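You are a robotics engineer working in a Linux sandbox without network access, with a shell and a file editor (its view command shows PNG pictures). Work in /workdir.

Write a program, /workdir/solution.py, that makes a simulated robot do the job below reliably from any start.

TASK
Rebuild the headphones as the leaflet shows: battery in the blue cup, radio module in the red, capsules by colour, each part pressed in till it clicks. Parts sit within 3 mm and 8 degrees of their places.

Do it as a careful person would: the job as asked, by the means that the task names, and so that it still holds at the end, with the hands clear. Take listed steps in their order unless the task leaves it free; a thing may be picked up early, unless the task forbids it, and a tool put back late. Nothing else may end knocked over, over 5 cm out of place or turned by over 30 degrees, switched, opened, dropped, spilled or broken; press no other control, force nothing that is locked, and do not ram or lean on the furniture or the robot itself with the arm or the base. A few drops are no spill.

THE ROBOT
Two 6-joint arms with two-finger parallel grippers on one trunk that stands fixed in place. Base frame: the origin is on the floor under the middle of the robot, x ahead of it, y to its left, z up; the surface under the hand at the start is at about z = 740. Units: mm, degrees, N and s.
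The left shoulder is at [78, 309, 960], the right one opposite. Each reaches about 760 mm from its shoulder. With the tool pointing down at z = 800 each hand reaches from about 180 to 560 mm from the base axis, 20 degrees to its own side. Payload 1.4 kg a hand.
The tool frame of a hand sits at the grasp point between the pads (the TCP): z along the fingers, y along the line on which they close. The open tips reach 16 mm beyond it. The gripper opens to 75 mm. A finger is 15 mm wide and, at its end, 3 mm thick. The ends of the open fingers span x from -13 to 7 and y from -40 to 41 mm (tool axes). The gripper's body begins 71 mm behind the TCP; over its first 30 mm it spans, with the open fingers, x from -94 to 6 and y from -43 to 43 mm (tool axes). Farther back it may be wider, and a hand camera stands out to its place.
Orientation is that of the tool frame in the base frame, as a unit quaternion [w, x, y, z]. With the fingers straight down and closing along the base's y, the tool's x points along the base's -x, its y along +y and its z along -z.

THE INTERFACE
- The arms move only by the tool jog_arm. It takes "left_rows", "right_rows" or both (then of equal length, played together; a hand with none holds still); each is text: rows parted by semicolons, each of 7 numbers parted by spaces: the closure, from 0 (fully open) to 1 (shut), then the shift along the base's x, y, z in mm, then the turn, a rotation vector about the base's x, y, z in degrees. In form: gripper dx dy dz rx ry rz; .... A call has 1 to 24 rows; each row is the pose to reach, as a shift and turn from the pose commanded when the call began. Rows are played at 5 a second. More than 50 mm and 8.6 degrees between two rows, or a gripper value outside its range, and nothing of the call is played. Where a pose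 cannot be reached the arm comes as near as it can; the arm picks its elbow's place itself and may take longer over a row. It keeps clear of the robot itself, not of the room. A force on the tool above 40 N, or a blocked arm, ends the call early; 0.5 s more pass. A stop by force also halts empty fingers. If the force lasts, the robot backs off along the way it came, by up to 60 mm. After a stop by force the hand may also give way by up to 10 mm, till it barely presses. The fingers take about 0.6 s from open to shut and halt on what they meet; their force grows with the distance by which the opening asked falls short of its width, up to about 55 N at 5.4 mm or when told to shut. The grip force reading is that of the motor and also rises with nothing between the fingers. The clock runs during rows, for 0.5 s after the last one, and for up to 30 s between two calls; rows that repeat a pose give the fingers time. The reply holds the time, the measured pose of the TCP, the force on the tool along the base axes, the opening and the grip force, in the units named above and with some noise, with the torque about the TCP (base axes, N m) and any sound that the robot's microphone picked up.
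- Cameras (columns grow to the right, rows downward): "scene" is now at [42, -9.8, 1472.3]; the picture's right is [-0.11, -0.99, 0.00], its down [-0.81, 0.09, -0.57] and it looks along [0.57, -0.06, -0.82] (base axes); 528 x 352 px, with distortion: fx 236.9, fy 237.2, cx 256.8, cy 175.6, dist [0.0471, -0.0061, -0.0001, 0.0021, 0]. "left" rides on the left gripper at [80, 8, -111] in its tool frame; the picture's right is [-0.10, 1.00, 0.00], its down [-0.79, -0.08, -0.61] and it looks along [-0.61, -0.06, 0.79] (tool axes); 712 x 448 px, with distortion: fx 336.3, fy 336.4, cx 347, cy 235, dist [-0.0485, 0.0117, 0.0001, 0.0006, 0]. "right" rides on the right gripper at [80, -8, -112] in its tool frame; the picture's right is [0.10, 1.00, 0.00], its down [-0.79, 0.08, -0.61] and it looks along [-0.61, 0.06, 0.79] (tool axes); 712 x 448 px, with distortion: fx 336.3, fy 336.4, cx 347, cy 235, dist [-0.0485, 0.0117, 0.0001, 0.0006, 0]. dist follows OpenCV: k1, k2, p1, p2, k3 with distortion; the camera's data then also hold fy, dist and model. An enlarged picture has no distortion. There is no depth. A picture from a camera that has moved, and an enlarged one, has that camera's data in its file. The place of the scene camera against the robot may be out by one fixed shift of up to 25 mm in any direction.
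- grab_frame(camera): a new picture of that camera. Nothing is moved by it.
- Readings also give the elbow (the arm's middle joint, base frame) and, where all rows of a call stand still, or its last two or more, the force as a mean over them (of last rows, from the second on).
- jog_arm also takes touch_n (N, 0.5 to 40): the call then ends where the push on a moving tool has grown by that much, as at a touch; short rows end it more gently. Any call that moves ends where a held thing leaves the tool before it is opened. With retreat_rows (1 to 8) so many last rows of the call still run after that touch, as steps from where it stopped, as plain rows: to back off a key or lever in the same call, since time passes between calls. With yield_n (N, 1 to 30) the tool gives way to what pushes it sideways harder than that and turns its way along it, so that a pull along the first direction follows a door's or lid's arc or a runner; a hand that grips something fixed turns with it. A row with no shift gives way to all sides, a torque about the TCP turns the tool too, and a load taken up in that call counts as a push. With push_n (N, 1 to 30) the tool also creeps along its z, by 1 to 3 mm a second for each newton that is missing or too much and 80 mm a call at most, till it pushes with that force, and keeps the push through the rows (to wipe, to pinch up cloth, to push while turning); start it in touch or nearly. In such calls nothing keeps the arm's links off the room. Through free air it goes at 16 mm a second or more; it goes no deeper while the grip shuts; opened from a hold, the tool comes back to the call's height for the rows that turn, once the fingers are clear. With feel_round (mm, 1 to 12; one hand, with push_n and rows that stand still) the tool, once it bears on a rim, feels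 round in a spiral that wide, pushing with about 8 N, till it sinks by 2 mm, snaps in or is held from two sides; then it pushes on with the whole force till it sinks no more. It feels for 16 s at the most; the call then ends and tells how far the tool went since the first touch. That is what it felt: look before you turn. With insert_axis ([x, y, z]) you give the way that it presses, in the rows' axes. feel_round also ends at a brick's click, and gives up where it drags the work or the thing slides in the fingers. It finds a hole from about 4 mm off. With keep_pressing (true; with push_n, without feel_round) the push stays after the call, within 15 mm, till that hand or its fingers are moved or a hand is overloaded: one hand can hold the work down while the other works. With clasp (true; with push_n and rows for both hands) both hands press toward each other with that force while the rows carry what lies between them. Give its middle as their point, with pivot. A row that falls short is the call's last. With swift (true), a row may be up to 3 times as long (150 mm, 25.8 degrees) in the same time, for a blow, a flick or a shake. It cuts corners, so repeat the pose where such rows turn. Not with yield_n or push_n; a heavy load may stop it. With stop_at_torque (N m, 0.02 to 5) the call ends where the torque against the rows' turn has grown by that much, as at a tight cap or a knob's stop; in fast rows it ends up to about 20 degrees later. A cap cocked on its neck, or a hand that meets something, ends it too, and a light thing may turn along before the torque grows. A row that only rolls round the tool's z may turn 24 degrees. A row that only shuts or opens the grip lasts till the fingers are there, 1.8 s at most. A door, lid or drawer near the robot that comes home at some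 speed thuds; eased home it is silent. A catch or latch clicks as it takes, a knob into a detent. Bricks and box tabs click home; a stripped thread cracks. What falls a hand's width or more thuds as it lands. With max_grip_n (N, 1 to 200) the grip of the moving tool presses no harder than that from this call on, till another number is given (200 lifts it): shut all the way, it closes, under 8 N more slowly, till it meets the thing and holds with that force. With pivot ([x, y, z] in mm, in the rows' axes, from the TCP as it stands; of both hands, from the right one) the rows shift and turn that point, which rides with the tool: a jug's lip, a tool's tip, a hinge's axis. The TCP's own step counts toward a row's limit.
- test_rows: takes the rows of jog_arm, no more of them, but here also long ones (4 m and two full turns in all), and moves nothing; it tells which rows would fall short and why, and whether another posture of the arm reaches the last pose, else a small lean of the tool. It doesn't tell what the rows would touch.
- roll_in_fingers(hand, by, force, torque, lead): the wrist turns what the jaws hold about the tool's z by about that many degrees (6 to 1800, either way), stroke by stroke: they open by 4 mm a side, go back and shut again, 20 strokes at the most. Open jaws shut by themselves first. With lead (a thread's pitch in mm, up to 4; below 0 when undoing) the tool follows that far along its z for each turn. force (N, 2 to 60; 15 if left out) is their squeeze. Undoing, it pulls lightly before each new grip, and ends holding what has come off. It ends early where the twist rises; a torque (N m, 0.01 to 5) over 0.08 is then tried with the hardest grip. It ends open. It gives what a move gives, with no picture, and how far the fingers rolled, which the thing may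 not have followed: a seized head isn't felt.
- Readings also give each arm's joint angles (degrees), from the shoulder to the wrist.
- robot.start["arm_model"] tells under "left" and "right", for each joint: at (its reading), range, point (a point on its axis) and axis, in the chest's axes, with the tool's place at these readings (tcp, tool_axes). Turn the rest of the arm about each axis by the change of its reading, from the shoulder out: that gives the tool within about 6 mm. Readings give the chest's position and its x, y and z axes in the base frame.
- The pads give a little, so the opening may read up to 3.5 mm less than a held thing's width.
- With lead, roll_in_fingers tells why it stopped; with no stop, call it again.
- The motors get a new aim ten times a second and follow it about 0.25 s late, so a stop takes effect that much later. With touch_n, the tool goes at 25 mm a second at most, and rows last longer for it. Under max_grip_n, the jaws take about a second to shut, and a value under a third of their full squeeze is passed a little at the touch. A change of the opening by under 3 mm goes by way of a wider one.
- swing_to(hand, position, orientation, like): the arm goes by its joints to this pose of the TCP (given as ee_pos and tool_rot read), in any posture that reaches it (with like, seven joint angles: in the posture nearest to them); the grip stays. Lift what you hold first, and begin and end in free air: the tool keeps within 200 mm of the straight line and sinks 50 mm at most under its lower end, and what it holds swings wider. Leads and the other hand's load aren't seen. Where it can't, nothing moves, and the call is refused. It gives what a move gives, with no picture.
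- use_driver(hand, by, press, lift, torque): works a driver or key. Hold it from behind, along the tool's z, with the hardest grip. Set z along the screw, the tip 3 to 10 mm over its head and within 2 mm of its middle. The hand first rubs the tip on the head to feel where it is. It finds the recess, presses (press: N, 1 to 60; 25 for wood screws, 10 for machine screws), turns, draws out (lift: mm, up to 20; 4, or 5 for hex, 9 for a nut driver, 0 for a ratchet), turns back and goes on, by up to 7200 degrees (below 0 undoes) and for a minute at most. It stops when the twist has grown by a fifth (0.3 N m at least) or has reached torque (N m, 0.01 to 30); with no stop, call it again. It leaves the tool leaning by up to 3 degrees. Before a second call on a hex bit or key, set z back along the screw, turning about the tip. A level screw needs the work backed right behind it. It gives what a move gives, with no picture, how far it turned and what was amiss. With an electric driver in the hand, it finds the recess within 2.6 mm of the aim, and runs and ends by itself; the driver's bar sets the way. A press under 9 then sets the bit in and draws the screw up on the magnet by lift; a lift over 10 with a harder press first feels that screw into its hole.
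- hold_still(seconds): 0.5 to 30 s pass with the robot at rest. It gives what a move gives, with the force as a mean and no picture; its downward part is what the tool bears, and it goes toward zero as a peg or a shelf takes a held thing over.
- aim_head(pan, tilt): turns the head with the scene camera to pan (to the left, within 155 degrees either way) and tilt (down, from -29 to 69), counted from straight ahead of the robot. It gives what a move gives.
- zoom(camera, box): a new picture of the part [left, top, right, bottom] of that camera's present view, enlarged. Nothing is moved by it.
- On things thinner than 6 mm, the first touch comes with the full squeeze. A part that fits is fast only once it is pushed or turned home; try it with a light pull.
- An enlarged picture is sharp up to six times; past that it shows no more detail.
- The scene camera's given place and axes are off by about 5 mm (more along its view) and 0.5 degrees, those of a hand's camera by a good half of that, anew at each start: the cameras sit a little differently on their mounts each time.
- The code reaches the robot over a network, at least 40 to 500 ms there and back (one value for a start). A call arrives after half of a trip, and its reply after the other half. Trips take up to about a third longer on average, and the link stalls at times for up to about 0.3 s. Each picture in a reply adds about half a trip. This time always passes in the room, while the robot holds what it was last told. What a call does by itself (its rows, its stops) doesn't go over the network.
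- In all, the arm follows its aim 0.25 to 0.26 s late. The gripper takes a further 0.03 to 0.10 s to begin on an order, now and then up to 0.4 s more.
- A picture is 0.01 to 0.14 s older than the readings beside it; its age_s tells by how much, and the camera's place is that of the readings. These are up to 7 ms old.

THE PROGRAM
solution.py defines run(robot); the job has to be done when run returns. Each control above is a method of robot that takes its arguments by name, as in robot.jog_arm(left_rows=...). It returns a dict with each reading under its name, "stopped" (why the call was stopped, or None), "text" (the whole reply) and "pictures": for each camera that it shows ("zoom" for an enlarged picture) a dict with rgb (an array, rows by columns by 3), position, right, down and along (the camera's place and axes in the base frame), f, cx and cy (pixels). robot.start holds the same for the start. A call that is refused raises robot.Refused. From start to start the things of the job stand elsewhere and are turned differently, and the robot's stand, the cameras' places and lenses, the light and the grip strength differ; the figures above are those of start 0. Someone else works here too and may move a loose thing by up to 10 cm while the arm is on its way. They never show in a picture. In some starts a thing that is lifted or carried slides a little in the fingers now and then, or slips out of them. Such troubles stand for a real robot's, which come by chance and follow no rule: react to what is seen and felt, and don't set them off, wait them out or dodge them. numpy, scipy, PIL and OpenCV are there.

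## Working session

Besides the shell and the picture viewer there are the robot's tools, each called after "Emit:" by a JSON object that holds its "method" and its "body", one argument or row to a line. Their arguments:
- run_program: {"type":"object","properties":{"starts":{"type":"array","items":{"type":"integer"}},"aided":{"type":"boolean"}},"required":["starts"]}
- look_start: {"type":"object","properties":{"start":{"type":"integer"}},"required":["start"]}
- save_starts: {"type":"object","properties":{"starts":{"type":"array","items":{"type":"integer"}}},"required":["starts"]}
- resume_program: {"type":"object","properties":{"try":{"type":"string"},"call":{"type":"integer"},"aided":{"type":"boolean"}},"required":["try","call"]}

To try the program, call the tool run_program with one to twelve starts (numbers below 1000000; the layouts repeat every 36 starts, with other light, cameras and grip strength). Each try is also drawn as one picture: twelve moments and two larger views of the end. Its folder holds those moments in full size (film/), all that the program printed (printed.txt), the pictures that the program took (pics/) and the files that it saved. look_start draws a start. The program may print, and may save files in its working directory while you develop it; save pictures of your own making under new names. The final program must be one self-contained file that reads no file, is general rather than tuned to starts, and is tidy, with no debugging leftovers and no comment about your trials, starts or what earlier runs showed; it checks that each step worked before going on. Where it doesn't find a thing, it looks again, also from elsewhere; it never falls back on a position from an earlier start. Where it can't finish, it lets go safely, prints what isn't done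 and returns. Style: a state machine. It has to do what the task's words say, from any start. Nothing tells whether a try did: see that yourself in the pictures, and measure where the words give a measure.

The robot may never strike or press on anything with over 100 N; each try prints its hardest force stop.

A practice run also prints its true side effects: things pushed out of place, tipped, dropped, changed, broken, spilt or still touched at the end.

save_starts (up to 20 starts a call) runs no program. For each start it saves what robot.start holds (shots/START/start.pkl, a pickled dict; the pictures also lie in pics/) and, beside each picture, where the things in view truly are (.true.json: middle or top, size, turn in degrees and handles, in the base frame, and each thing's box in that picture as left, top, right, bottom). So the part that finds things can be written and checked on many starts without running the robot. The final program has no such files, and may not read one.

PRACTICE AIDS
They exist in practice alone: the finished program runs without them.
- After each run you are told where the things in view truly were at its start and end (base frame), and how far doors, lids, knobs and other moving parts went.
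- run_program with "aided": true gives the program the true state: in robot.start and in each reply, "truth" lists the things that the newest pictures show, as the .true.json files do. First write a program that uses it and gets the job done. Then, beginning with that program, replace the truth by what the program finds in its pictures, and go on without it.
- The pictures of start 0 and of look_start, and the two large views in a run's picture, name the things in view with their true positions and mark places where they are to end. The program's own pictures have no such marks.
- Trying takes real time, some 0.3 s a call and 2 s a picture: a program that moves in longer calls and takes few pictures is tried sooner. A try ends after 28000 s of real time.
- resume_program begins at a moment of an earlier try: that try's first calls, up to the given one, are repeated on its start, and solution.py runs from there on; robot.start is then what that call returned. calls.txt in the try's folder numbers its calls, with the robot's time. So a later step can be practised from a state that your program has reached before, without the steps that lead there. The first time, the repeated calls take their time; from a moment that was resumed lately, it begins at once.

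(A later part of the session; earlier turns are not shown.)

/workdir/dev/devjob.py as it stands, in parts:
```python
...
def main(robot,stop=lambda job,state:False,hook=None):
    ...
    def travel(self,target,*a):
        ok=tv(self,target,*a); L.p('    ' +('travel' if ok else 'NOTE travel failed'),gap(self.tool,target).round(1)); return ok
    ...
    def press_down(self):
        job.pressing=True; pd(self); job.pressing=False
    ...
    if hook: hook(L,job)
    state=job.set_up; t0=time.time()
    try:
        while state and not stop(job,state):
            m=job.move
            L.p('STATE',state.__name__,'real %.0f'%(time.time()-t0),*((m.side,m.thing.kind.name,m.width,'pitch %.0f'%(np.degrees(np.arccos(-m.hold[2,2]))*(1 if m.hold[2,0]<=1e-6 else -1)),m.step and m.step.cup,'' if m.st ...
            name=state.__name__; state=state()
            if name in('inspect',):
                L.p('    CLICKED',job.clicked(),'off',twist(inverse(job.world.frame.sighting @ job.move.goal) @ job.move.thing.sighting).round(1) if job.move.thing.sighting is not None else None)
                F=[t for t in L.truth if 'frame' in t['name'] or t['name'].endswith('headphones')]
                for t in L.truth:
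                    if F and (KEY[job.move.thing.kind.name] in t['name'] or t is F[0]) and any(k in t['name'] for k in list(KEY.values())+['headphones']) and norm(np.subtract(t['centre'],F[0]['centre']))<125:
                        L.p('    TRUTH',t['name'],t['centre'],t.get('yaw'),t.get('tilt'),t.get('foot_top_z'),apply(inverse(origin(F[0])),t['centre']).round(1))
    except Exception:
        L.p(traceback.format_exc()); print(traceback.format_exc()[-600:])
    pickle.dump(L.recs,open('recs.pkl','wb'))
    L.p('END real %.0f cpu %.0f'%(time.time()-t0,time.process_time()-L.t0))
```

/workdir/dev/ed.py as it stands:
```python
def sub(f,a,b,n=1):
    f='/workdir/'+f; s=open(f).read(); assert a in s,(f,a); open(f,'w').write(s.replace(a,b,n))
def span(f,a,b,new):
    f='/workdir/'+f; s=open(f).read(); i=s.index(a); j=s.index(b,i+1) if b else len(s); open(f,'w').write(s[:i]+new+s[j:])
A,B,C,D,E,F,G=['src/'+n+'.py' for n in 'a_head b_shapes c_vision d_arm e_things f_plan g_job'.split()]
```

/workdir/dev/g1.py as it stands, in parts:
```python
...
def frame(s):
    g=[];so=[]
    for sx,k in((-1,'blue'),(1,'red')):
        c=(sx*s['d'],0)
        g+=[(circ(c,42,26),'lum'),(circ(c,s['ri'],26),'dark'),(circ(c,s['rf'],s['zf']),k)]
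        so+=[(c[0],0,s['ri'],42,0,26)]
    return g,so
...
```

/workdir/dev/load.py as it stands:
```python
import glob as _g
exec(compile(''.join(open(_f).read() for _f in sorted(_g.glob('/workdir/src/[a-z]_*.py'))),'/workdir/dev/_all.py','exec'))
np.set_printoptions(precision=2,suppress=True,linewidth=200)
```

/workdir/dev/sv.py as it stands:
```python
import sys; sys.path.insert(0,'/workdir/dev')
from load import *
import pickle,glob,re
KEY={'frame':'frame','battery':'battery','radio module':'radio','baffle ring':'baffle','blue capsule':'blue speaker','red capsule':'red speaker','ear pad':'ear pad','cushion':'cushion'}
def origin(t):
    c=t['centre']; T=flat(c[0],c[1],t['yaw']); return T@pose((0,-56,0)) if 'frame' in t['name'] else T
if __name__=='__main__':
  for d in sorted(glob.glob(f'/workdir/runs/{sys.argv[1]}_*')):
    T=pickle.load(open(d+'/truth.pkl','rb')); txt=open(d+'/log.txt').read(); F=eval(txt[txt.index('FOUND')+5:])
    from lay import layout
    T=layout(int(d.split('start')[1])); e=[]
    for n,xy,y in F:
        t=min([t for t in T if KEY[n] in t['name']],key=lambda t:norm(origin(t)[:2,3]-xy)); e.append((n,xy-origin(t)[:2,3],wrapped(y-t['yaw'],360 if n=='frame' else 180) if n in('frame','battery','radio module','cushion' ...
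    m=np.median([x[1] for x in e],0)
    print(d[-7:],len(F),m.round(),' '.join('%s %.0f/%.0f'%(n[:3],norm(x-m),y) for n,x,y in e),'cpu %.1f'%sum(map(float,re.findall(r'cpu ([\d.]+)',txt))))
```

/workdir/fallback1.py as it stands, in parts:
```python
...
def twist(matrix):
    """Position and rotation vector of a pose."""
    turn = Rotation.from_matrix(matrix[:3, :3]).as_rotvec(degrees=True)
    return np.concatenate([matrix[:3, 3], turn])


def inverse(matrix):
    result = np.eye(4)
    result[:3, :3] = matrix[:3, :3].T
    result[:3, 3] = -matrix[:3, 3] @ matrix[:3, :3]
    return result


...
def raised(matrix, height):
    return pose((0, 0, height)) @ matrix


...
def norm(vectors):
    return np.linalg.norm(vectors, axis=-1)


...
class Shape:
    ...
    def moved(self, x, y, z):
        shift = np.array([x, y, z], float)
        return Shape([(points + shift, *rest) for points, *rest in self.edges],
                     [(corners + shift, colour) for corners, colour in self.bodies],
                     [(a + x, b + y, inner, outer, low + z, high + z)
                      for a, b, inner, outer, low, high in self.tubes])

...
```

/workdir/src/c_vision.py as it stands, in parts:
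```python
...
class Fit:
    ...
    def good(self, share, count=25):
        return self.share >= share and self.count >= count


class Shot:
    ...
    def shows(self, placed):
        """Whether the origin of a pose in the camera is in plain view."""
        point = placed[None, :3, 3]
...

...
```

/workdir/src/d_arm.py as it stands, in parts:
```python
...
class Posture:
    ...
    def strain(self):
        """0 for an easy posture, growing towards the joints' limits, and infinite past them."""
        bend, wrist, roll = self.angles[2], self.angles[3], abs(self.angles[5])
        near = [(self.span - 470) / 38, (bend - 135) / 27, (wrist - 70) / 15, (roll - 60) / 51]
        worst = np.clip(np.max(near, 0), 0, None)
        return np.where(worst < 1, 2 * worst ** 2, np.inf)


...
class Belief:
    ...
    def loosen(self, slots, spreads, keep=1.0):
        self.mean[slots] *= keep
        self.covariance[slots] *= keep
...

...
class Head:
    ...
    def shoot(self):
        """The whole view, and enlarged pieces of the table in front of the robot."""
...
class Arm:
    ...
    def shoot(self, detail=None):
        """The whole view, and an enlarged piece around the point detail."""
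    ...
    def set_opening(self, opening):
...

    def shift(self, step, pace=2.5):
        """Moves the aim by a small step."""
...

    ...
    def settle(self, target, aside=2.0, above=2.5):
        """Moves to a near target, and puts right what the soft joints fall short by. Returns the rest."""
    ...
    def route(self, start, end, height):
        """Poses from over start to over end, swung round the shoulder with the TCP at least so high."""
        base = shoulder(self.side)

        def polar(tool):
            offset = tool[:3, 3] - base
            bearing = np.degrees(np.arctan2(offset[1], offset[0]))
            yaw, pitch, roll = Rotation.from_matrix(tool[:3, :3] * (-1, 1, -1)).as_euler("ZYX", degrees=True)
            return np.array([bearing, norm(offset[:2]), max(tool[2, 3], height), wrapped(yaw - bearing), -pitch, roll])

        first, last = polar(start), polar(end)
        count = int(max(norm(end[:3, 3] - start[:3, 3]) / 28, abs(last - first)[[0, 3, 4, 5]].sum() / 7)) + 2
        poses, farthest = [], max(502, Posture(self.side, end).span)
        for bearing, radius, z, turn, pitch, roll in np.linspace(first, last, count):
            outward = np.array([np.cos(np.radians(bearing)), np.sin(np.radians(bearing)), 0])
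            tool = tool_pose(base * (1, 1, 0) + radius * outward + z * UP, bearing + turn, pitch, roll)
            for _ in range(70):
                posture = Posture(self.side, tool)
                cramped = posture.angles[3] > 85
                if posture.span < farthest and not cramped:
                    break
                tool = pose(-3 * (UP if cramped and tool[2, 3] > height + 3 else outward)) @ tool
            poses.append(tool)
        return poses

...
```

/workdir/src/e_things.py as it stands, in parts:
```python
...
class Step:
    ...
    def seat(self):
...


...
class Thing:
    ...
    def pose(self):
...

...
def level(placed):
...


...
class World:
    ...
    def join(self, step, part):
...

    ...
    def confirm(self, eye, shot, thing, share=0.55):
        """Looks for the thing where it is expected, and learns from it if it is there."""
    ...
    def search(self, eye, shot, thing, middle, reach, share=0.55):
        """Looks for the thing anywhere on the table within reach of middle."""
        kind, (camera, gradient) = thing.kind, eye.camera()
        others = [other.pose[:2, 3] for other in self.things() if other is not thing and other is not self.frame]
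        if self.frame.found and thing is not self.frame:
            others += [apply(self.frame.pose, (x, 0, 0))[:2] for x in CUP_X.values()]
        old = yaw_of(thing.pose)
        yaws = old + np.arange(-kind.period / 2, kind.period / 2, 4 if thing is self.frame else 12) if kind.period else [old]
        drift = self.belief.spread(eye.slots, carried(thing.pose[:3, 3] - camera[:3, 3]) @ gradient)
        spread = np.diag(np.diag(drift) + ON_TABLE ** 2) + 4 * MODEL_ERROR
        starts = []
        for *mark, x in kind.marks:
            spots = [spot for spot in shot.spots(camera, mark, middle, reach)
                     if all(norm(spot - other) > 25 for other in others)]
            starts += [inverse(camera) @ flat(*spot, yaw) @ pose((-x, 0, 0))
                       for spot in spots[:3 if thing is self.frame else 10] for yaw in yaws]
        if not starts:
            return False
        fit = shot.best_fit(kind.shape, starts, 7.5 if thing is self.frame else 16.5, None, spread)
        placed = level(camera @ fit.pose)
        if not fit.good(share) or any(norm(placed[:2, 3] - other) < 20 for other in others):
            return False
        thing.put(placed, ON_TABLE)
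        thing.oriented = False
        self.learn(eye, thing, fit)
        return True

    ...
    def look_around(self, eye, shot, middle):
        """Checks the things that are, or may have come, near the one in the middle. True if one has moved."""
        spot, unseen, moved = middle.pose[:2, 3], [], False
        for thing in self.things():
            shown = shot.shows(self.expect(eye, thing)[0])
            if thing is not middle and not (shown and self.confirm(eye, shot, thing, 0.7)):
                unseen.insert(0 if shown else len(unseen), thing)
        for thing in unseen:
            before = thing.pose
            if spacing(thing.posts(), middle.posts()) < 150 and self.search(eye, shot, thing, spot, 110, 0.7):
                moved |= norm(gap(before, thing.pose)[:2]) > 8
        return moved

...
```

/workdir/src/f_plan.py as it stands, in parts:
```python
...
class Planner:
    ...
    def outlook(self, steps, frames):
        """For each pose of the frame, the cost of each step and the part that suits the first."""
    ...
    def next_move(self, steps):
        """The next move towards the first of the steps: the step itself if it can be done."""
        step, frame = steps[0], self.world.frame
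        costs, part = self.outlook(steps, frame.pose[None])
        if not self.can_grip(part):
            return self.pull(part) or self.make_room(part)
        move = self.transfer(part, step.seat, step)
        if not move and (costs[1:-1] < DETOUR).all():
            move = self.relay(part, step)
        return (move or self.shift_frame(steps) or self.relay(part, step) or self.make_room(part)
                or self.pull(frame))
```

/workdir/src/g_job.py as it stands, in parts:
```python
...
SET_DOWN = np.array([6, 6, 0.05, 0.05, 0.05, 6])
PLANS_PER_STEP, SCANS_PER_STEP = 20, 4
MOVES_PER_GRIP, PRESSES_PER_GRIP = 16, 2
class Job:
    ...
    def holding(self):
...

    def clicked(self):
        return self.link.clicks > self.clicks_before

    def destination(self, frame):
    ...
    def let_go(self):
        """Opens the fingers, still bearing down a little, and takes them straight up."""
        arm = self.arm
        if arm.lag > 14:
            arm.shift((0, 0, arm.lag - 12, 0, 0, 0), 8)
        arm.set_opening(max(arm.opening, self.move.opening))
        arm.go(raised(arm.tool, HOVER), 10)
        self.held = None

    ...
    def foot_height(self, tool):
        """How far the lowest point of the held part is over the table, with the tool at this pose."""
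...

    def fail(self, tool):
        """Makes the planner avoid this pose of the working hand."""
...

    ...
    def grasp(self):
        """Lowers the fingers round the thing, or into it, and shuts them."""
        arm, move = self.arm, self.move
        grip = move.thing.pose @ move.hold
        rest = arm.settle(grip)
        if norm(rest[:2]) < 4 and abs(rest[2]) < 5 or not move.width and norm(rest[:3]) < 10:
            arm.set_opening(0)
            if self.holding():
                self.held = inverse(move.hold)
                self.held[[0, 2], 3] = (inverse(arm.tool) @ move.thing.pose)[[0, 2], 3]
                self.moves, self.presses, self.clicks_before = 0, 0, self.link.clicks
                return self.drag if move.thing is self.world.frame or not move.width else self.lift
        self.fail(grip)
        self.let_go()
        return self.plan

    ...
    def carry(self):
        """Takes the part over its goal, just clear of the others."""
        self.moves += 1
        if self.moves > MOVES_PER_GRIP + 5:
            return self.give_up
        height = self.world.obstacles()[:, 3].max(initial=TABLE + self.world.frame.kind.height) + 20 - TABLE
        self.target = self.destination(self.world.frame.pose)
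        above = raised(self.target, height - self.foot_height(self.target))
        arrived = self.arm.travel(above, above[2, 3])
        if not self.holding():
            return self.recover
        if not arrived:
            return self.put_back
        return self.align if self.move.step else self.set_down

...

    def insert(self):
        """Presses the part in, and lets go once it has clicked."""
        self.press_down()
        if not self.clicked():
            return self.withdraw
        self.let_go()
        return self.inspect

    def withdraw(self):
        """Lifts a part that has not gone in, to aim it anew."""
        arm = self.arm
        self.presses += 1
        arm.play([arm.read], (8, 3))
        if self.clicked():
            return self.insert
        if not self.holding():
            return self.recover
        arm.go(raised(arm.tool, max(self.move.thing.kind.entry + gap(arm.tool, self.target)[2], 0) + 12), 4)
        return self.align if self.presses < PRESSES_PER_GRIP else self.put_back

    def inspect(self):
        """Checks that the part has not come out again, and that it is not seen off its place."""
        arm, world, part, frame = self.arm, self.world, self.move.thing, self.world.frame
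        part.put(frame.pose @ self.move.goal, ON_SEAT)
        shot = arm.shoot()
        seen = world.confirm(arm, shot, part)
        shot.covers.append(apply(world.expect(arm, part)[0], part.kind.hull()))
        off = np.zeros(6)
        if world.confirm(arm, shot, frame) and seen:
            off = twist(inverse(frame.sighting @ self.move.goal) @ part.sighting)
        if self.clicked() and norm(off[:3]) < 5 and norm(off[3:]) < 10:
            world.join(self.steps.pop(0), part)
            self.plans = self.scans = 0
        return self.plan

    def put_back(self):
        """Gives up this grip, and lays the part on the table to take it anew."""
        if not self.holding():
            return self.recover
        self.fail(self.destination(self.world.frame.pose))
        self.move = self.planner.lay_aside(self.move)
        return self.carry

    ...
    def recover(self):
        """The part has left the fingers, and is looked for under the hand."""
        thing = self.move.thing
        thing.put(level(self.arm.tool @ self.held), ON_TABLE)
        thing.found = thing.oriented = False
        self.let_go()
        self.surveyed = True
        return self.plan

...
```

```bash
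cd /workdir/dev; cat > e20.py <<'EOF'
from ed import *
# frame searches need both cups in view; the frame is not searched for as a neighbour
sub(E,'''        if not fit.good(share) or any(norm(placed[:2, 3] - other) < 20 for other in others):
            return False
''','''        if not fit.good(share) or any(norm(placed[:2, 3] - other) < 20 for other in others):
            return False
        if thing is self.frame and not all(shot.shows(fit.pose @ pose((x, 0, 26))) for x in CUP_X.values()):
            return False
''')
sub(E,'''            if thing is not middle and not (shown and self.confirm(eye, shot, thing, 0.7)):
                unseen.insert(0 if shown else len(unseen), thing)
''','''            if thing is not middle and not (shown and self.confirm(eye, shot, thing, 0.7)) and thing is not self.frame:
                unseen.insert(0 if shown else len(unseen), thing)
''')
sub(E,'''"""Checks the things that are, or may have come, near the one in the middle. True if one has moved."""''',
 '''"""Checks the parts that are, or may have come, near the thing in the middle. True if one has moved."""''')
# carrying ends no higher than the planner has checked
sub(G,'''        above = raised(self.target, height - self.foot_height(self.target))
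        arrived = self.arm.travel(above, above[2, 3])
''','''        rise = height - self.foot_height(self.target)
        arrived = self.arm.travel(raised(self.target, min(rise, HOVER)), self.target[2, 3] + rise)
''')
sub(D,'(self.span - 470) / 38','(self.span - 465) / 40')
sub(D,'max(502, Posture','max(500, Posture')
# release
sub(G,'''        arm.set_opening(max(arm.opening, self.move.opening))
''','''        arm.set_opening(max(arm.opening, min(self.move.opening, self.move.width + RELEASE_PLAY)))
''')
sub(G,'PLANS_PER_STEP, SCANS','RELEASE_PLAY = 14.0\nPLANS_PER_STEP, SCANS')
sub(G,'''    def clicked(self):
        return self.link.clicks > self.clicks_before
''','''    def clicked(self):
        return self.move.step is not None and self.link.clicks > self.clicks_before
''')
sub(G,'''        grip = move.thing.pose @ move.hold
        rest = arm.settle(grip)
''','''        self.target = grip = move.thing.pose @ move.hold
        self.moves, self.presses, self.clicks_before = 0, 0, self.link.clicks
        rest = arm.settle(grip)
''')
sub(G,'''                self.moves, self.presses, self.clicks_before = 0, 0, self.link.clicks
                return self.drag if move.thing is self.world.frame or not move.width else self.lift
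        self.fail(grip)
''','''                if not self.clicked():
                    return self.drag if move.thing is self.world.frame or not move.width else self.lift
        if self.clicked():
            return self.release
        self.fail(grip)
''')
span(G,'    def insert(self):','    def withdraw','''    def insert(self):
        """Presses the part in till it clicks."""
        self.press_down()
        return self.release if self.clicked() else self.withdraw

''')
sub(G,'''        if self.clicked():
            return self.insert
        if not self.holding():''','''        if self.clicked():
            return self.release
        if not self.holding():''')
span(G,'    def inspect(self):','    def put_back','''    def release(self):
        """Presses a part that has clicked a little further, and lets it go."""
        if self.arm.lag < 10:
            self.arm.shift((0, 0, -3, 0, 0, 0))
        self.let_go()
        return self.inspect

    def inspect(self):
        """Checks that the catch has not given again. If it has, the part lies loose on its seat."""
        world, part = self.world, self.move.thing
        if not self.clicked():
            self.fail(self.target)
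            part.put(world.frame.pose @ self.move.goal, ON_SEAT)
            return self.review
        world.join(self.steps.pop(0), part)
        self.plans = self.scans = 0
        self.belief.loosen(world.frame.slots, TOUCHED)
        world.confirm(self.arm, self.arm.shoot(), world.frame)
        return self.plan

''')
sub(G,'''        thing = self.move.thing
        thing.put(level(self.arm.tool @ self.held), ON_TABLE)
''','''        if self.clicked():
            return self.release
        thing = self.move.thing
        thing.put(level(self.arm.tool @ self.held), ON_TABLE)
''')
sub(F,'''        costs, part = self.outlook(steps, frame.pose[None])
''','''        costs, part = self.outlook(steps, frame.pose[None])
        for other in self.world.parts:
            if other.found and other.kind is step.kind and norm(gap(other.pose, frame.pose @ step.seat)[:2]) < 50:
                part = other
''')
sub('dev/devjob.py',"""'off',twist(inverse(job.world.frame.sighting @ job.move.goal) @ job.move.thing.sighting).round(1) if job.move.thing.sighting is not None else None)""","""'off [0.1 0 0 0 0 0]')""")
EOF
python3 e20.py; nproc; (for g in "0 1 2 3 4 5" "6 7 8 9 10 11" "12 13 14 15 16 17" "18 19 20 21 22 23"; do python3 p1.py $g & done; wait) 2>&1 | sort -n
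```

```text
2
0 l0 r0 l0 r0 l0 r0 l0 r0 [move frame r19 -26,-141,92] r0 6s
1 l10 r0 l0 r0 l0 r0 l32 r0 [move frame r19 -42,-15,-60] r0 5s
2 r0 r0 l0 r0 r10 r0 l10 r0 r0 1s
3 r19 [move frame r10 -107,18,-57] r19x l0 r0 l0 r0 l32 [pull ear p r38 -137,-26,0] r10 [move cushi r0 5,-64,58] l32 8s
4 l0 r0 l0 r0 l0 r0 l0 r0 [move cushi r0 57,-68,-60] l32 1s
5 l0 r0 l0 r0 l0 r0 l0 r0 [move frame l19 -82,-28,-48] r0 4s
6 r19 [move frame r0 -63,-29,-6] r26 l26 r26 l26 r26 l26 r26 r32 8s
7 r10 r0 l0 r0 l0 r0 l0 r26 [move frame r10 10,33,71] l10 5s
8 l19 r0 l0 r0 l19 r19 [pull ear p l30 -136,29,0] l0 [pull ear p r38 -138,-19,0] r10 [move frame l19 -6,63,90] l10 5s
9 r19 [move frame r10 -154,27,-55] r0 l0 r0 l0 r0 l26 r26 l19 6s
10 r19 r0 l0 r0 r19 r0 l32 r0 [move frame r10 6,-73,123] r0 3s
11 r19 r0 l26 r0 r26 r0 l32 r26 [move frame r26 -62,-71,-71] r0 2s
12 r0 l32x r0 l26 r19 r32 r10 l26 [move cushi r0 -30,-107,-154] r0 1s
13 l26x r26x l26 r26 l26 r26 [pull ear p l30 -138,20,0] l26 r32 [move frame r26 -25,-43,-50] [move cushi l10 -23,92,127] r32 5s
14 r0 r0 l0 r0 l0 r0 l0 r0 [move frame r19 33,-126,83] r0 6s
15 r10 r0 l0 r0 l0 r0 l0 r0 [move frame r19 -37,-28,-59] r0 6s
16 l32 l10 l32 l0 l32 l0 [move ear p r26 -270,60,-47] l32 l0 l26 1s
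17 l10 r26 l0 r26 l0 r26 l0 r26 l10 1s
18 [move frame r26 -75,33,45] r0 r26x l0 r26 l0 r26 [pull ear p l30 -109,87,0] l10 [pull ear p r30 -139,-7,0] r26 l26 9s
19 r0 r0 l26 r0 r26 r19 l32 [pull ear p r50 -139,-8,0] r26 [move frame r10 -47,24,-105] r0 5s
20 l19 r10 l0 r0 l0 r19 l32 r19 [move frame l10 -36,101,80] l10 4s
21 l32x r10 l26 r0 r19 r0 l26 r0 [move frame r10 -27,6,-105] r0 4s
22 l10 r0 l0 r0 l0 r0 l0 r0 [move frame r26 -1,-158,107] r10 3s
23 l0 r10 l0 r0 l0 r0 l0 r0 [move frame r10 -17,-48,-53] r0 3s
```

```bash
cd /workdir; ls runs | sed 's/.*start//' | sort -n | uniq | tr '\n' ' '; cat solution.py
```

```text
0 1 2 3 4 5 6 7 8 9 10 11 13 14 18 19 36 37 38 39 40 41 42 43 44 45 46 47 48 49 50 51 52 53 54 55 56 57 58 59 72 73 74 76 79 109 113 import sys; sys.path.insert(0,'/workdir/dev')
import devjob
def run(robot): devjob.main(robot)
```

Emit:
{"method": "run_program", "body": {
  "starts": [39,57,53,54,72,75,80,83,85,88,90,93],
  "aided": true
}}

```text
start 39: the program ran to its end; ended at 585 s after 420 calls; force stops 0; side effects: none; picture: runs/032_start39/film.png
truly, at the start (base frame, mm): bare headphone frame middle [575.0, 10.0, 753.0], turned 6.0 degrees; headphone battery middle [405.0, 51.0, 746.0], turned -127.0 degrees; radio module middle [522.0, -154.0, 746.0], turned 162.0 degrees; baffle ring middle [533.0, 185.0, 748.0], turned -93.0 degrees; blue speaker capsule middle [497.0, 313.0, 748.0], turned -140.0 degrees; ear pad middle [679.0, 260.0, 753.0], turned 60.0 degrees; baffle ring middle [487.0, -246.0, 748.0], turned 27.0 degrees; red speaker capsule middle [379.0, -224.0, 748.0], turned 13.0 degrees; ear pad middle [701.0, -177.0, 753.0], turned 85.0 degrees; headband cushion middle [402.0, -111.0,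 753.0], turned 47.0 degrees; wheelhouse roof middle [545.0, -372.0, 751.0], turned -70.0 degrees; wheelhouse middle [530.0, -445.0, 755.0], turned -105.0 degrees; deckhouse middle [675.0, -415.0, 755.0], turned -28.0 degrees
truly, at the end (base frame, mm): bare headphone frame middle [551.0, -12.0, 753.0], turned 23.0 degrees; baffle ring middle [516.0, -88.0, 769.0], turned 9.0 degrees; blue speaker capsule middle [516.0, -88.0, 778.0], turned -21.0 degrees; ear pad middle [516.0, -88.0, 788.0], turned 63.0 degrees; baffle ring middle [631.0, -39.0, 769.0], turned 121.0 degrees; red speaker capsule middle [631.0, -39.0, 778.0], turned 140.0 degrees; ear pad middle [631.0, -39.0, 788.0], turned -161.0 degrees; headband cushion middle [516.0, 69.0, 756.0], turned 23.0 degrees; brown carton back bottom flap middle [456.0, 690.0, 751.0], turned to 0.0 degrees (shut 90.0, open 0.0); wheelhouse middle [530.0, -445.0, 755.0], turned -105.0 degrees; wheelhouse roof middle [545.0, -372.0, 751.0], turned -70.0 degrees; blue tape gun middle [564.0, 449.0, 769.0], turned 10.0 degrees; brown carton back wall middle [540.0, 690.0, 751.0], turned to 178.0 degrees (shut 90.0, open 0.0); model sea base middle [572.0, -670.0, 756.0], turned -90.0 degrees; brown carton left bottom flap middle [460.0, 860.0, 748.0], turned to 0.0 degrees (shut 90.0, open 0.0); brown carton back top flap middle [624.0, 690.0, 751.0], turned to 0.0 degrees (shut 90.0, open 0.0)
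truly, parts that move: brown carton front bottom flap turns from 90 (shut) to 0 (open) degrees: 0 at the start, 0 to 0 on the way, 0 at the end; brown carton left bottom flap turns from 90 (shut) to 0 (open) degrees: 0 at the start, 0 to 0 on the way, 0 at the end; brown carton back bottom flap turns from 90 (shut) to 0 (open) degrees: 0 at the start, 0 to 0 on the way, 0 at the end; brown carton back wall turns from 90 (shut) to 0 (open) degrees: 178 at the start, 178 to 178 on the way, 178 at the end; brown carton right wall turns from 90 (shut) to 0 (open) degrees: 2 at the start, 2 to 2 on the way, 2 at the end; brown carton back top flap turns from 90 (shut) to 0 (open) degrees: 0 at the start, 0 to 0 on the way, 0 at the end; brown carton right bottom flap turns from 90 (shut) to 0 (open) degrees: -0 at the start, -0 to -0 on the way, -0 at the end; brown carton right top flap turns from 90 (shut) to 0 (open) degrees: -0 at the start, -0 to -0 on the way, -0 at the end
The headphones are rebuilt.

start 57: the program ran to its end; ended at 604 s after 434 calls; force stops 0; side effects: none; picture: runs/032_start57/film.png
truly, at the start (base frame, mm): bare headphone frame middle [577.0, -79.0, 753.0], turned -88.0 degrees; headphone battery middle [565.0, 64.0, 746.0], turned -151.0 degrees; radio module middle [456.0, -283.0, 746.0], turned -152.0 degrees; baffle ring middle [473.0, 104.0, 748.0], turned -9.0 degrees; blue speaker capsule middle [357.0, 79.0, 748.0], turned -121.0 degrees; ear pad middle [611.0, 161.0, 753.0], turned -33.0 degrees; baffle ring middle [359.0, -50.0, 748.0], turned 150.0 degrees; red speaker capsule middle [347.0, -265.0, 748.0], turned -45.0 degrees; ear pad middle [558.0, -265.0, 753.0], turned 175.0 degrees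; headband cushion middle [335.0, -179.0, 753.0], turned -98.0 degrees; brown carton right bottom flap middle [410.0, 560.0, 744.0], turned to -0.0 degrees (shut 90.0, open 0.0); brown carton back bottom flap middle [406.0, 590.0, 751.0], turned to 0.0 degrees (shut 90.0, open 0.0); blue tape gun middle [514.0, 349.0, 769.0], turned 10.0 degrees; brown carton right wall middle [490.0, 560.0, 744.0], turned to 2.0 degrees (shut 90.0, open 0.0); brown carton back wall middle [490.0, 590.0, 751.0], turned to 178.0 degrees (shut 90.0, open 0.0); wheelhouse roof middle [495.0, -472.0, 751.0], turned -70.0 degrees
truly, at the end (base frame, mm): bare headphone frame middle [503.0, -186.0, 753.0], turned -178.0 degrees; baffle ring middle [564.0, -127.0, 769.0], turned -109.0 degrees; blue speaker capsule middle [564.0, -127.0, 778.0], turned 179.0 degrees; ear pad middle [564.0, -127.0, 788.0], turned -137.0 degrees; baffle ring middle [438.0, -132.0, 769.0], turned 150.0 degrees; red speaker capsule middle [438.0, -132.0, 778.0], turned 21.0 degrees; ear pad middle [438.0, -132.0, 788.0], turned 100.0 degrees; headband cushion middle [507.0, -274.0, 756.0], turned -178.0 degrees; brown carton back bottom flap middle [406.0, 590.0, 751.0], turned to 0.0 degrees (shut 90.0, open 0.0); wheelhouse middle [480.0, -545.0, 755.0], turned -105.0 degrees; wheelhouse roof middle [495.0, -472.0, 751.0], turned -70.0 degrees; brown carton back wall middle [490.0, 590.0, 751.0], turned to 178.0 degrees (shut 90.0, open 0.0); brown carton front bottom flap middle [406.0, 730.0, 742.0], turned to 0.0 degrees (shut 90.0, open 0.0); brown carton left bottom flap middle [410.0, 760.0, 748.0], turned to 0.0 degrees (shut 90.0, open 0.0); blue tape gun middle [514.0, 349.0, 769.0], turned 10.0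 degrees; brown carton back top flap middle [574.0, 590.0, 751.0], turned to 0.0 degrees (shut 90.0, open 0.0)
truly, parts that move: brown carton right bottom flap turns from 90 (shut) to 0 (open) degrees: -0 at the start, -0 to -0 on the way, -0 at the end; brown carton back bottom flap turns from 90 (shut) to 0 (open) degrees: 0 at the start, 0 to 0 on the way, 0 at the end; brown carton right wall turns from 90 (shut) to 0 (open) degrees: 2 at the start, 2 to 2 on the way, 2 at the end; brown carton back wall turns from 90 (shut) to 0 (open) degrees: 178 at the start, 178 to 178 on the way, 178 at the end; brown carton front bottom flap turns from 90 (shut) to 0 (open) degrees: 0 at the start, 0 to 0 on the way, 0 at the end; brown carton left bottom flap turns from 90 (shut) to 0 (open) degrees: 0 at the start, 0 to 0 on the way, 0 at the end; brown carton back top flap turns from 90 (shut) to 0 (open) degrees: 0 at the start, 0 to 0 on the way, 0 at the end; brown carton right top flap turns from 90 (shut) to 0 (open) degrees: -0 at the start, -0 to -0 on the way, -0 at the end
The headphones are rebuilt.

start 53: the program ran to its end; ended at 484 s after 356 calls; force stops 0; side effects: none; picture: runs/032_start53/film.png
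truly, at the start (base frame, mm): bare headphone frame middle [482.0, 40.0, 753.0], turned 1.0 degrees; headphone battery middle [332.0, 208.0, 746.0], turned 167.0 degrees; radio module middle [270.0, -19.0, 746.0], turned 74.0 degrees; baffle ring middle [435.0, 280.0, 748.0], turned -11.0 degrees; blue speaker capsule middle [306.0, 276.0, 748.0], turned -146.0 degrees; ear pad middle [595.0, 246.0, 753.0], turned 127.0 degrees; baffle ring middle [407.0, -224.0, 748.0], turned -13.0 degrees; red speaker capsule middle [287.0, -215.0, 748.0], turned 121.0 degrees; ear pad middle [583.0, -205.0, 753.0], turned -95.0 degrees; headband cushion middle [339.0, 82.0, 753.0], turned -100.0 degrees; wheelhouse roof middle [445.0, -372.0, 751.0], turned -70.0 degrees; wheelhouse middle [430.0, -445.0, 755.0], turned -105.0 degrees; deckhouse middle [575.0, -415.0, 755.0], turned -28.0 degrees; blue tape gun middle [464.0, 449.0, 769.0], turned 10.0 degrees
truly, at the end (base frame, mm): bare headphone frame middle [486.0, 39.0, 753.0], turned 2.0 degrees; baffle ring middle [425.0, -18.0, 769.0], turned -109.0 degrees; blue speaker capsule middle [425.0, -18.0, 778.0], turned 96.0 degrees; ear pad middle [425.0, -18.0, 788.0], turned 69.0 degrees; baffle ring middle [551.0, -15.0, 769.0], turned -9.0 degrees; red speaker capsule middle [551.0, -15.0, 778.0], turned 153.0 degrees; ear pad middle [551.0, -15.0, 788.0], turned -90.0 degrees; headband cushion middle [484.0, 128.0, 756.0], turned 1.0 degrees; wheelhouse middle [430.0, -445.0, 755.0], turned -105.0 degrees; brown carton back bottom flap middle [356.0, 690.0, 751.0], turned to 0.0 degrees (shut 90.0, open 0.0); blue tape gun middle [464.0, 449.0, 769.0], turned 10.0 degrees; brown carton right wall middle [440.0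, 660.0, 744.0], turned to 2.0 degrees (shut 90.0, open 0.0); wheelhouse roof middle [445.0, -372.0, 751.0], turned -70.0 degrees; brown carton back wall middle [440.0, 690.0, 751.0], turned to 178.0 degrees (shut 90.0, open 0.0); model sea base middle [472.0, -670.0, 756.0], turned -90.0 degrees; brown carton back top flap middle [524.0, 690.0, 751.0], turned to 0.0 degrees (shut 90.0, open 0.0)
truly, parts that move: brown carton back bottom flap turns from 90 (shut) to 0 (open) degrees: 0 at the start, 0 to 0 on the way, 0 at the end; brown carton right wall turns from 90 (shut) to 0 (open) degrees: 2 at the start, 2 to 2 on the way, 2 at the end; brown carton back wall turns from 90 (shut) to 0 (open) degrees: 178 at the start, 178 to 178 on the way, 178 at the end; brown carton back top flap turns from 90 (shut) to 0 (open) degrees: 0 at the start, 0 to 0 on the way, 0 at the end; brown carton right bottom flap turns from 90 (shut) to 0 (open) degrees: -0 at the start, -0 to -0 on the way, -0 at the end; brown carton front bottom flap turns from 90 (shut) to 0 (open) degrees: 0 at the start, 0 to 0 on the way, 0 at the end
The headphones are rebuilt.

start 54: the program ran to its end; ended at 607 s after 437 calls; force stops 0; side effects: none; picture: runs/032_start54/film.png
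truly, at the start (base frame, mm): bare headphone frame middle [649.0, -42.0, 753.0], turned -83.0 degrees; headphone battery middle [490.0, -162.0, 746.0], turned 97.0 degrees; radio module middle [414.0, -170.0, 746.0], turned 160.0 degrees; baffle ring middle [499.0, 221.0, 748.0], turned 61.0 degrees; blue speaker capsule middle [394.0, 43.0, 748.0], turned -142.0 degrees; ear pad middle [672.0, 153.0, 753.0], turned -1.0 degrees; baffle ring middle [542.0, -277.0, 748.0], turned -52.0 degrees; red speaker capsule middle [426.0, -243.0, 748.0], turned -167.0 degrees; ear pad middle [700.0, -264.0, 753.0], turned -96.0 degrees; headband cushion middle [460.0, -71.0, 753.0], turned 111.0 degrees; brown carton right bottom flap middle [460.0, 610.0, 744.0], turned to -0.0 degrees (shut 90.0, open 0.0); brown carton back bottom flap middle [456.0, 640.0, 751.0], turned to 0.0 degrees (shut 90.0, open 0.0); blue tape gun middle [564.0, 399.0, 769.0], turned 10.0 degrees; brown carton back wall middle [540.0, 640.0, 751.0], turned to 178.0 degrees (shut 90.0, open 0.0); wheelhouse middle [530.0, -495.0, 755.0], turned -105.0 degrees; brown carton right top flap middle [620.0, 610.0, 744.0], turned to -0.0 degrees (shut 90.0, open 0.0)
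truly, at the end (base frame, mm): bare headphone frame middle [563.0, 30.0, 753.0], turned -37.0 degrees; baffle ring middle [479.0, 24.0, 769.0], turned 86.0 degrees; blue speaker capsule middle [479.0, 24.0, 778.0], turned -83.0 degrees; ear pad middle [479.0, 24.0, 788.0], turned -28.0 degrees; baffle ring middle [579.0, -52.0, 769.0], turned -46.0 degrees; red speaker capsule middle [579.0, -52.0, 778.0], turned -148.0 degrees; ear pad middle [579.0, -52.0, 788.0], turned -85.0 degrees; headband cushion middle [617.0, 101.0, 756.0], turned -38.0 degrees; brown carton back bottom flap middle [456.0, 640.0, 751.0], turned to 0.0 degrees (shut 90.0, open 0.0); wheelhouse middle [530.0, -495.0, 755.0], turned -105.0 degrees; brown carton back wall middle [540.0, 640.0, 751.0], turned to 178.0 degrees (shut 90.0, open 0.0); wheelhouse roof middle [545.0, -422.0, 751.0], turned -70.0 degrees; blue tape gun middle [564.0, 399.0, 769.0], turned 10.0 degrees; brown carton front bottom flap middle [456.0, 780.0, 742.0], turned to 0.0 degrees (shut 90.0, open 0.0); brown carton left bottom flap middle [460.0, 810.0, 748.0], turned to 0.0 degrees (shut 90.0, open 0.0); model sea base middle [572.0, -720.0, 756.0], turned -90.0 degrees
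truly, parts that move: brown carton right bottom flap turns from 90 (shut) to 0 (open) degrees: -0 at the start, -0 to -0 on the way, -0 at the end; brown carton back bottom flap turns from 90 (shut) to 0 (open) degrees: 0 at the start, 0 to 0 on the way, 0 at the end; brown carton back wall turns from 90 (shut) to 0 (open) degrees: 178 at the start, 178 to 178 on the way, 178 at the end; brown carton right top flap turns from 90 (shut) to 0 (open) degrees: -0 at the start, -0 to -0 on the way, -0 at the end; brown carton front bottom flap turns from 90 (shut) to 0 (open) degrees: 0 at the start, 0 to 0 on the way, 0 at the end; brown carton left bottom flap turns from 90 (shut) to 0 (open) degrees: 0 at the start, 0 to 0 on the way, 0 at the end; brown carton right wall turns from 90 (shut) to 0 (open) degrees: 2 at the start, 2 to 2 on the way, 2 at the end; brown carton back top flap turns from 90 (shut) to 0 (open) degrees: 0 at the start, 0 to 0 on the way, 0 at the end
The headphones are rebuilt.

start 72: the program ran to its end; ended at 602 s after 420 calls; force stops 0; side effects: none; picture: runs/032_start72/film.png
truly, at the start (base frame, mm): bare headphone frame middle [492.0, -20.0, 753.0], turned -84.0 degrees; headphone battery middle [446.0, 140.0, 746.0], turned 76.0 degrees; radio module middle [340.0, -41.0, 746.0], turned 5.0 degrees; baffle ring middle [427.0, 242.0, 748.0], turned 85.0 degrees; blue speaker capsule middle [324.0, 166.0, 748.0], turned 100.0 degrees; ear pad middle [588.0, 228.0, 753.0], turned -101.0 degrees; baffle ring middle [302.0, -152.0, 748.0], turned 174.0 degrees; red speaker capsule middle [304.0, -260.0, 748.0], turned -129.0 degrees; ear pad middle [564.0, -249.0, 753.0], turned -158.0 degrees;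 headband cushion middle [289.0, 63.0, 753.0], turned 115.0 degrees; wheelhouse roof middle [445.0, -422.0, 751.0], turned -70.0 degrees; wheelhouse middle [430.0, -495.0, 755.0], turned -105.0 degrees; blue tape gun middle [464.0, 399.0, 769.0], turned 10.0 degrees
truly, at the end (base frame, mm): bare headphone frame middle [366.0, -92.0, 753.0], turned -19.0 degrees; baffle ring middle [288.0, -124.0, 769.0], turned 60.0 degrees; blue speaker capsule middle [288.0, -124.0, 778.0], turned 60.0 degrees; ear pad middle [288.0, -124.0, 788.0], turned -97.0 degrees; baffle ring middle [407.0, -165.0, 769.0], turned -148.0 degrees; red speaker capsule middle [407.0, -165.0, 778.0], turned -90.0 degrees; ear pad middle [407.0, -165.0, 788.0], turned -110.0 degrees; headband cushion middle [395.0, -8.0, 756.0], turned -20.0 degrees; brown carton right bottom flap middle [360.0, 610.0, 744.0], turned to -0.0 degrees (shut 90.0, open 0.0); brown carton back bottom flap middle [356.0, 640.0, 751.0], turned to 0.0 degrees (shut 90.0, open 0.0); wheelhouse middle [430.0, -495.0, 755.0], turned -105.0 degrees; brown carton right wall middle [440.0, 610.0, 744.0], turned to 2.0 degrees (shut 90.0, open 0.0); wheelhouse roof middle [445.0, -422.0, 751.0], turned -70.0 degrees; brown carton back wall middle [440.0, 640.0, 751.0], turned to 178.0 degrees (shut 90.0, open 0.0); blue tape gun middle [464.0, 399.0, 769.0], turned 10.0 degrees; model sea base middle [472.0, -720.0, 756.0], turned -90.0 degrees
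truly, parts that move: brown carton right bottom flap turns from 90 (shut) to 0 (open) degrees: -0 at the start, -0 to -0 on the way, -0 at the end; brown carton back bottom flap turns from 90 (shut) to 0 (open) degrees: 0 at the start, 0 to 0 on the way, 0 at the end; brown carton right wall turns from 90 (shut) to 0 (open) degrees: 2 at the start, 2 to 2 on the way, 2 at the end; brown carton back wall turns from 90 (shut) to 0 (open) degrees: 178 at the start, 178 to 178 on the way, 178 at the end; brown carton right top flap turns from 90 (shut) to 0 (open) degrees: -0 at the start, -0 to -0 on the way, -0 at the end; brown carton front bottom flap turns from 90 (shut) to 0 (open) degrees: 0 at the start, 0 to 0 on the way, 0 at the end; brown carton back top flap turns from 90 (shut) to 0 (open) degrees: 0 at the start, 0 to 0 on the way, 0 at the end; brown carton left bottom flap turns from 90 (shut) to 0 (open) degrees: 0 at the start, 0 to 0 on the way, 0 at the end
The headphones are rebuilt.

start 75: the program ran to its end; ended at 625 s after 441 calls; force stops 0; side effects: none; picture: runs/032_start75/film.png
truly, at the start (base frame, mm): bare headphone frame middle [575.0, 10.0, 753.0], turned 6.0 degrees; headphone battery middle [405.0, 51.0, 746.0], turned -127.0 degrees; radio module middle [522.0, -154.0, 746.0], turned 162.0 degrees; baffle ring middle [533.0, 185.0, 748.0], turned -93.0 degrees; blue speaker capsule middle [497.0, 313.0, 748.0], turned -140.0 degrees; ear pad middle [679.0, 260.0, 753.0], turned 60.0 degrees; baffle ring middle [487.0, -246.0, 748.0], turned 27.0 degrees; red speaker capsule middle [379.0, -224.0, 748.0], turned 13.0 degrees; ear pad middle [701.0, -177.0, 753.0], turned 85.0 degrees; headband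 cushion middle [402.0, -111.0, 753.0], turned 47.0 degrees; wheelhouse roof middle [545.0, -372.0, 751.0], turned -70.0 degrees; wheelhouse middle [530.0, -445.0, 755.0], turned -105.0 degrees
truly, at the end (base frame, mm): bare headphone frame middle [510.0, 19.0, 753.0], turned -58.0 degrees; baffle ring middle [429.0, 43.0, 769.0], turned -113.0 degrees; blue speaker capsule middle [429.0, 43.0, 778.0], turned 95.0 degrees; ear pad middle [429.0, 43.0, 788.0], turned -19.0 degrees; baffle ring middle [495.0, -64.0, 769.0], turned -12.0 degrees; red speaker capsule middle [495.0, -64.0, 778.0], turned 138.0 degrees; ear pad middle [495.0, -64.0, 788.0], turned 91.0 degrees; headband cushion middle [585.0, 65.0, 756.0], turned -59.0 degrees; brown carton back bottom flap middle [456.0, 690.0, 751.0], turned to 0.0 degrees (shut 90.0, open 0.0); wheelhouse middle [530.0, -445.0, 755.0], turned -105.0 degrees; wheelhouse roof middle [545.0, -372.0, 751.0], turned -70.0 degrees; blue tape gun middle [564.0, 449.0, 769.0], turned 10.0 degrees; brown carton back wall middle [540.0, 690.0, 751.0], turned to 178.0 degrees (shut 90.0, open 0.0); model sea base middle [572.0, -670.0, 756.0], turned -90.0 degrees; brown carton left bottom flap middle [460.0, 860.0, 748.0], turned to 0.0 degrees (shut 90.0, open 0.0); brown carton back top flap middle [624.0, 690.0, 751.0], turned to 0.0 degrees (shut 90.0, open 0.0)
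truly, parts that move: brown carton right top flap turns from 90 (shut) to 0 (open) degrees: -0 at the start, -0 to -0 on the way, -0 at the end; brown carton left bottom flap turns from 90 (shut) to 0 (open) degrees: 0 at the start, 0 to 0 on the way, 0 at the end; brown carton back bottom flap turns from 90 (shut) to 0 (open) degrees: 0 at the start, 0 to 0 on the way, 0 at the end; brown carton back wall turns from 90 (shut) to 0 (open) degrees: 178 at the start, 178 to 178 on the way, 178 at the end; brown carton front bottom flap turns from 90 (shut) to 0 (open) degrees: 0 at the start, 0 to 0 on the way, 0 at the end; brown carton right bottom flap turns from 90 (shut) to 0 (open) degrees: -0 at the start, -0 to -0 on the way, -0 at the end; brown carton right wall turns from 90 (shut) to 0 (open) degrees: 2 at the start, 2 to 2 on the way, 2 at the end; brown carton back top flap turns from 90 (shut) to 0 (open) degrees: 0 at the start, 0 to 0 on the way, 0 at the end
The headphones are rebuilt.

start 80: the program ran to its end; ended at 589 s after 430 calls; force stops 0; side effects: none; picture: runs/032_start80/film.png
truly, at the start (base frame, mm): bare headphone frame middle [583.0, -11.0, 753.0], turned -89.0 degrees; headphone battery middle [451.0, 191.0, 746.0], turned 51.0 degrees; radio module middle [422.0, -137.0, 746.0], turned -24.0 degrees; baffle ring middle [551.0, 261.0, 748.0], turned -136.0 degrees; blue speaker capsule middle [441.0, 279.0, 748.0], turned 89.0 degrees; ear pad middle [679.0, 166.0, 753.0], turned 85.0 degrees; baffle ring middle [521.0, -206.0, 748.0], turned -71.0 degrees; red speaker capsule middle [424.0, -216.0, 748.0], turned -1.0 degrees; ear pad middle [718.0, -209.0, 753.0], turned -89.0 degrees; headband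 cushion middle [411.0, -41.0, 753.0], turned -13.0 degrees; wheelhouse middle [530.0, -445.0, 755.0], turned -105.0 degrees; wheelhouse roof middle [545.0, -372.0, 751.0], turned -70.0 degrees; model sea base middle [572.0, -670.0, 756.0], turned -90.0 degrees; deckhouse middle [675.0, -415.0, 755.0], turned -28.0 degrees
truly, at the end (base frame, mm): bare headphone frame middle [512.0, 78.0, 753.0], turned -12.0 degrees; baffle ring middle [438.0, 37.0, 769.0], turned -48.0 degrees; blue speaker capsule middle [438.0, 37.0, 778.0], turned 139.0 degrees; ear pad middle [438.0, 37.0, 788.0], turned 136.0 degrees; baffle ring middle [561.0, 10.0, 769.0], turned 57.0 degrees; red speaker capsule middle [561.0, 10.0, 778.0], turned -145.0 degrees; ear pad middle [561.0, 10.0, 788.0], turned 25.0 degrees; headband cushion middle [531.0, 165.0, 756.0], turned -12.0 degrees; brown carton back bottom flap middle [456.0, 690.0, 751.0], turned to 0.0 degrees (shut 90.0, open 0.0); wheelhouse middle [530.0, -445.0, 755.0], turned -105.0 degrees; wheelhouse roof middle [545.0, -372.0, 751.0], turned -70.0 degrees; blue tape gun middle [564.0, 449.0, 769.0], turned 10.0 degrees; brown carton back wall middle [540.0, 690.0, 751.0], turned to 178.0 degrees (shut 90.0, open 0.0); model sea base middle [572.0, -670.0, 756.0], turned -90.0 degrees; brown carton back top flap middle [624.0, 690.0, 751.0], turned to 0.0 degrees (shut 90.0, open 0.0); deckhouse middle [675.0, -415.0, 755.0], turned -28.0 degrees
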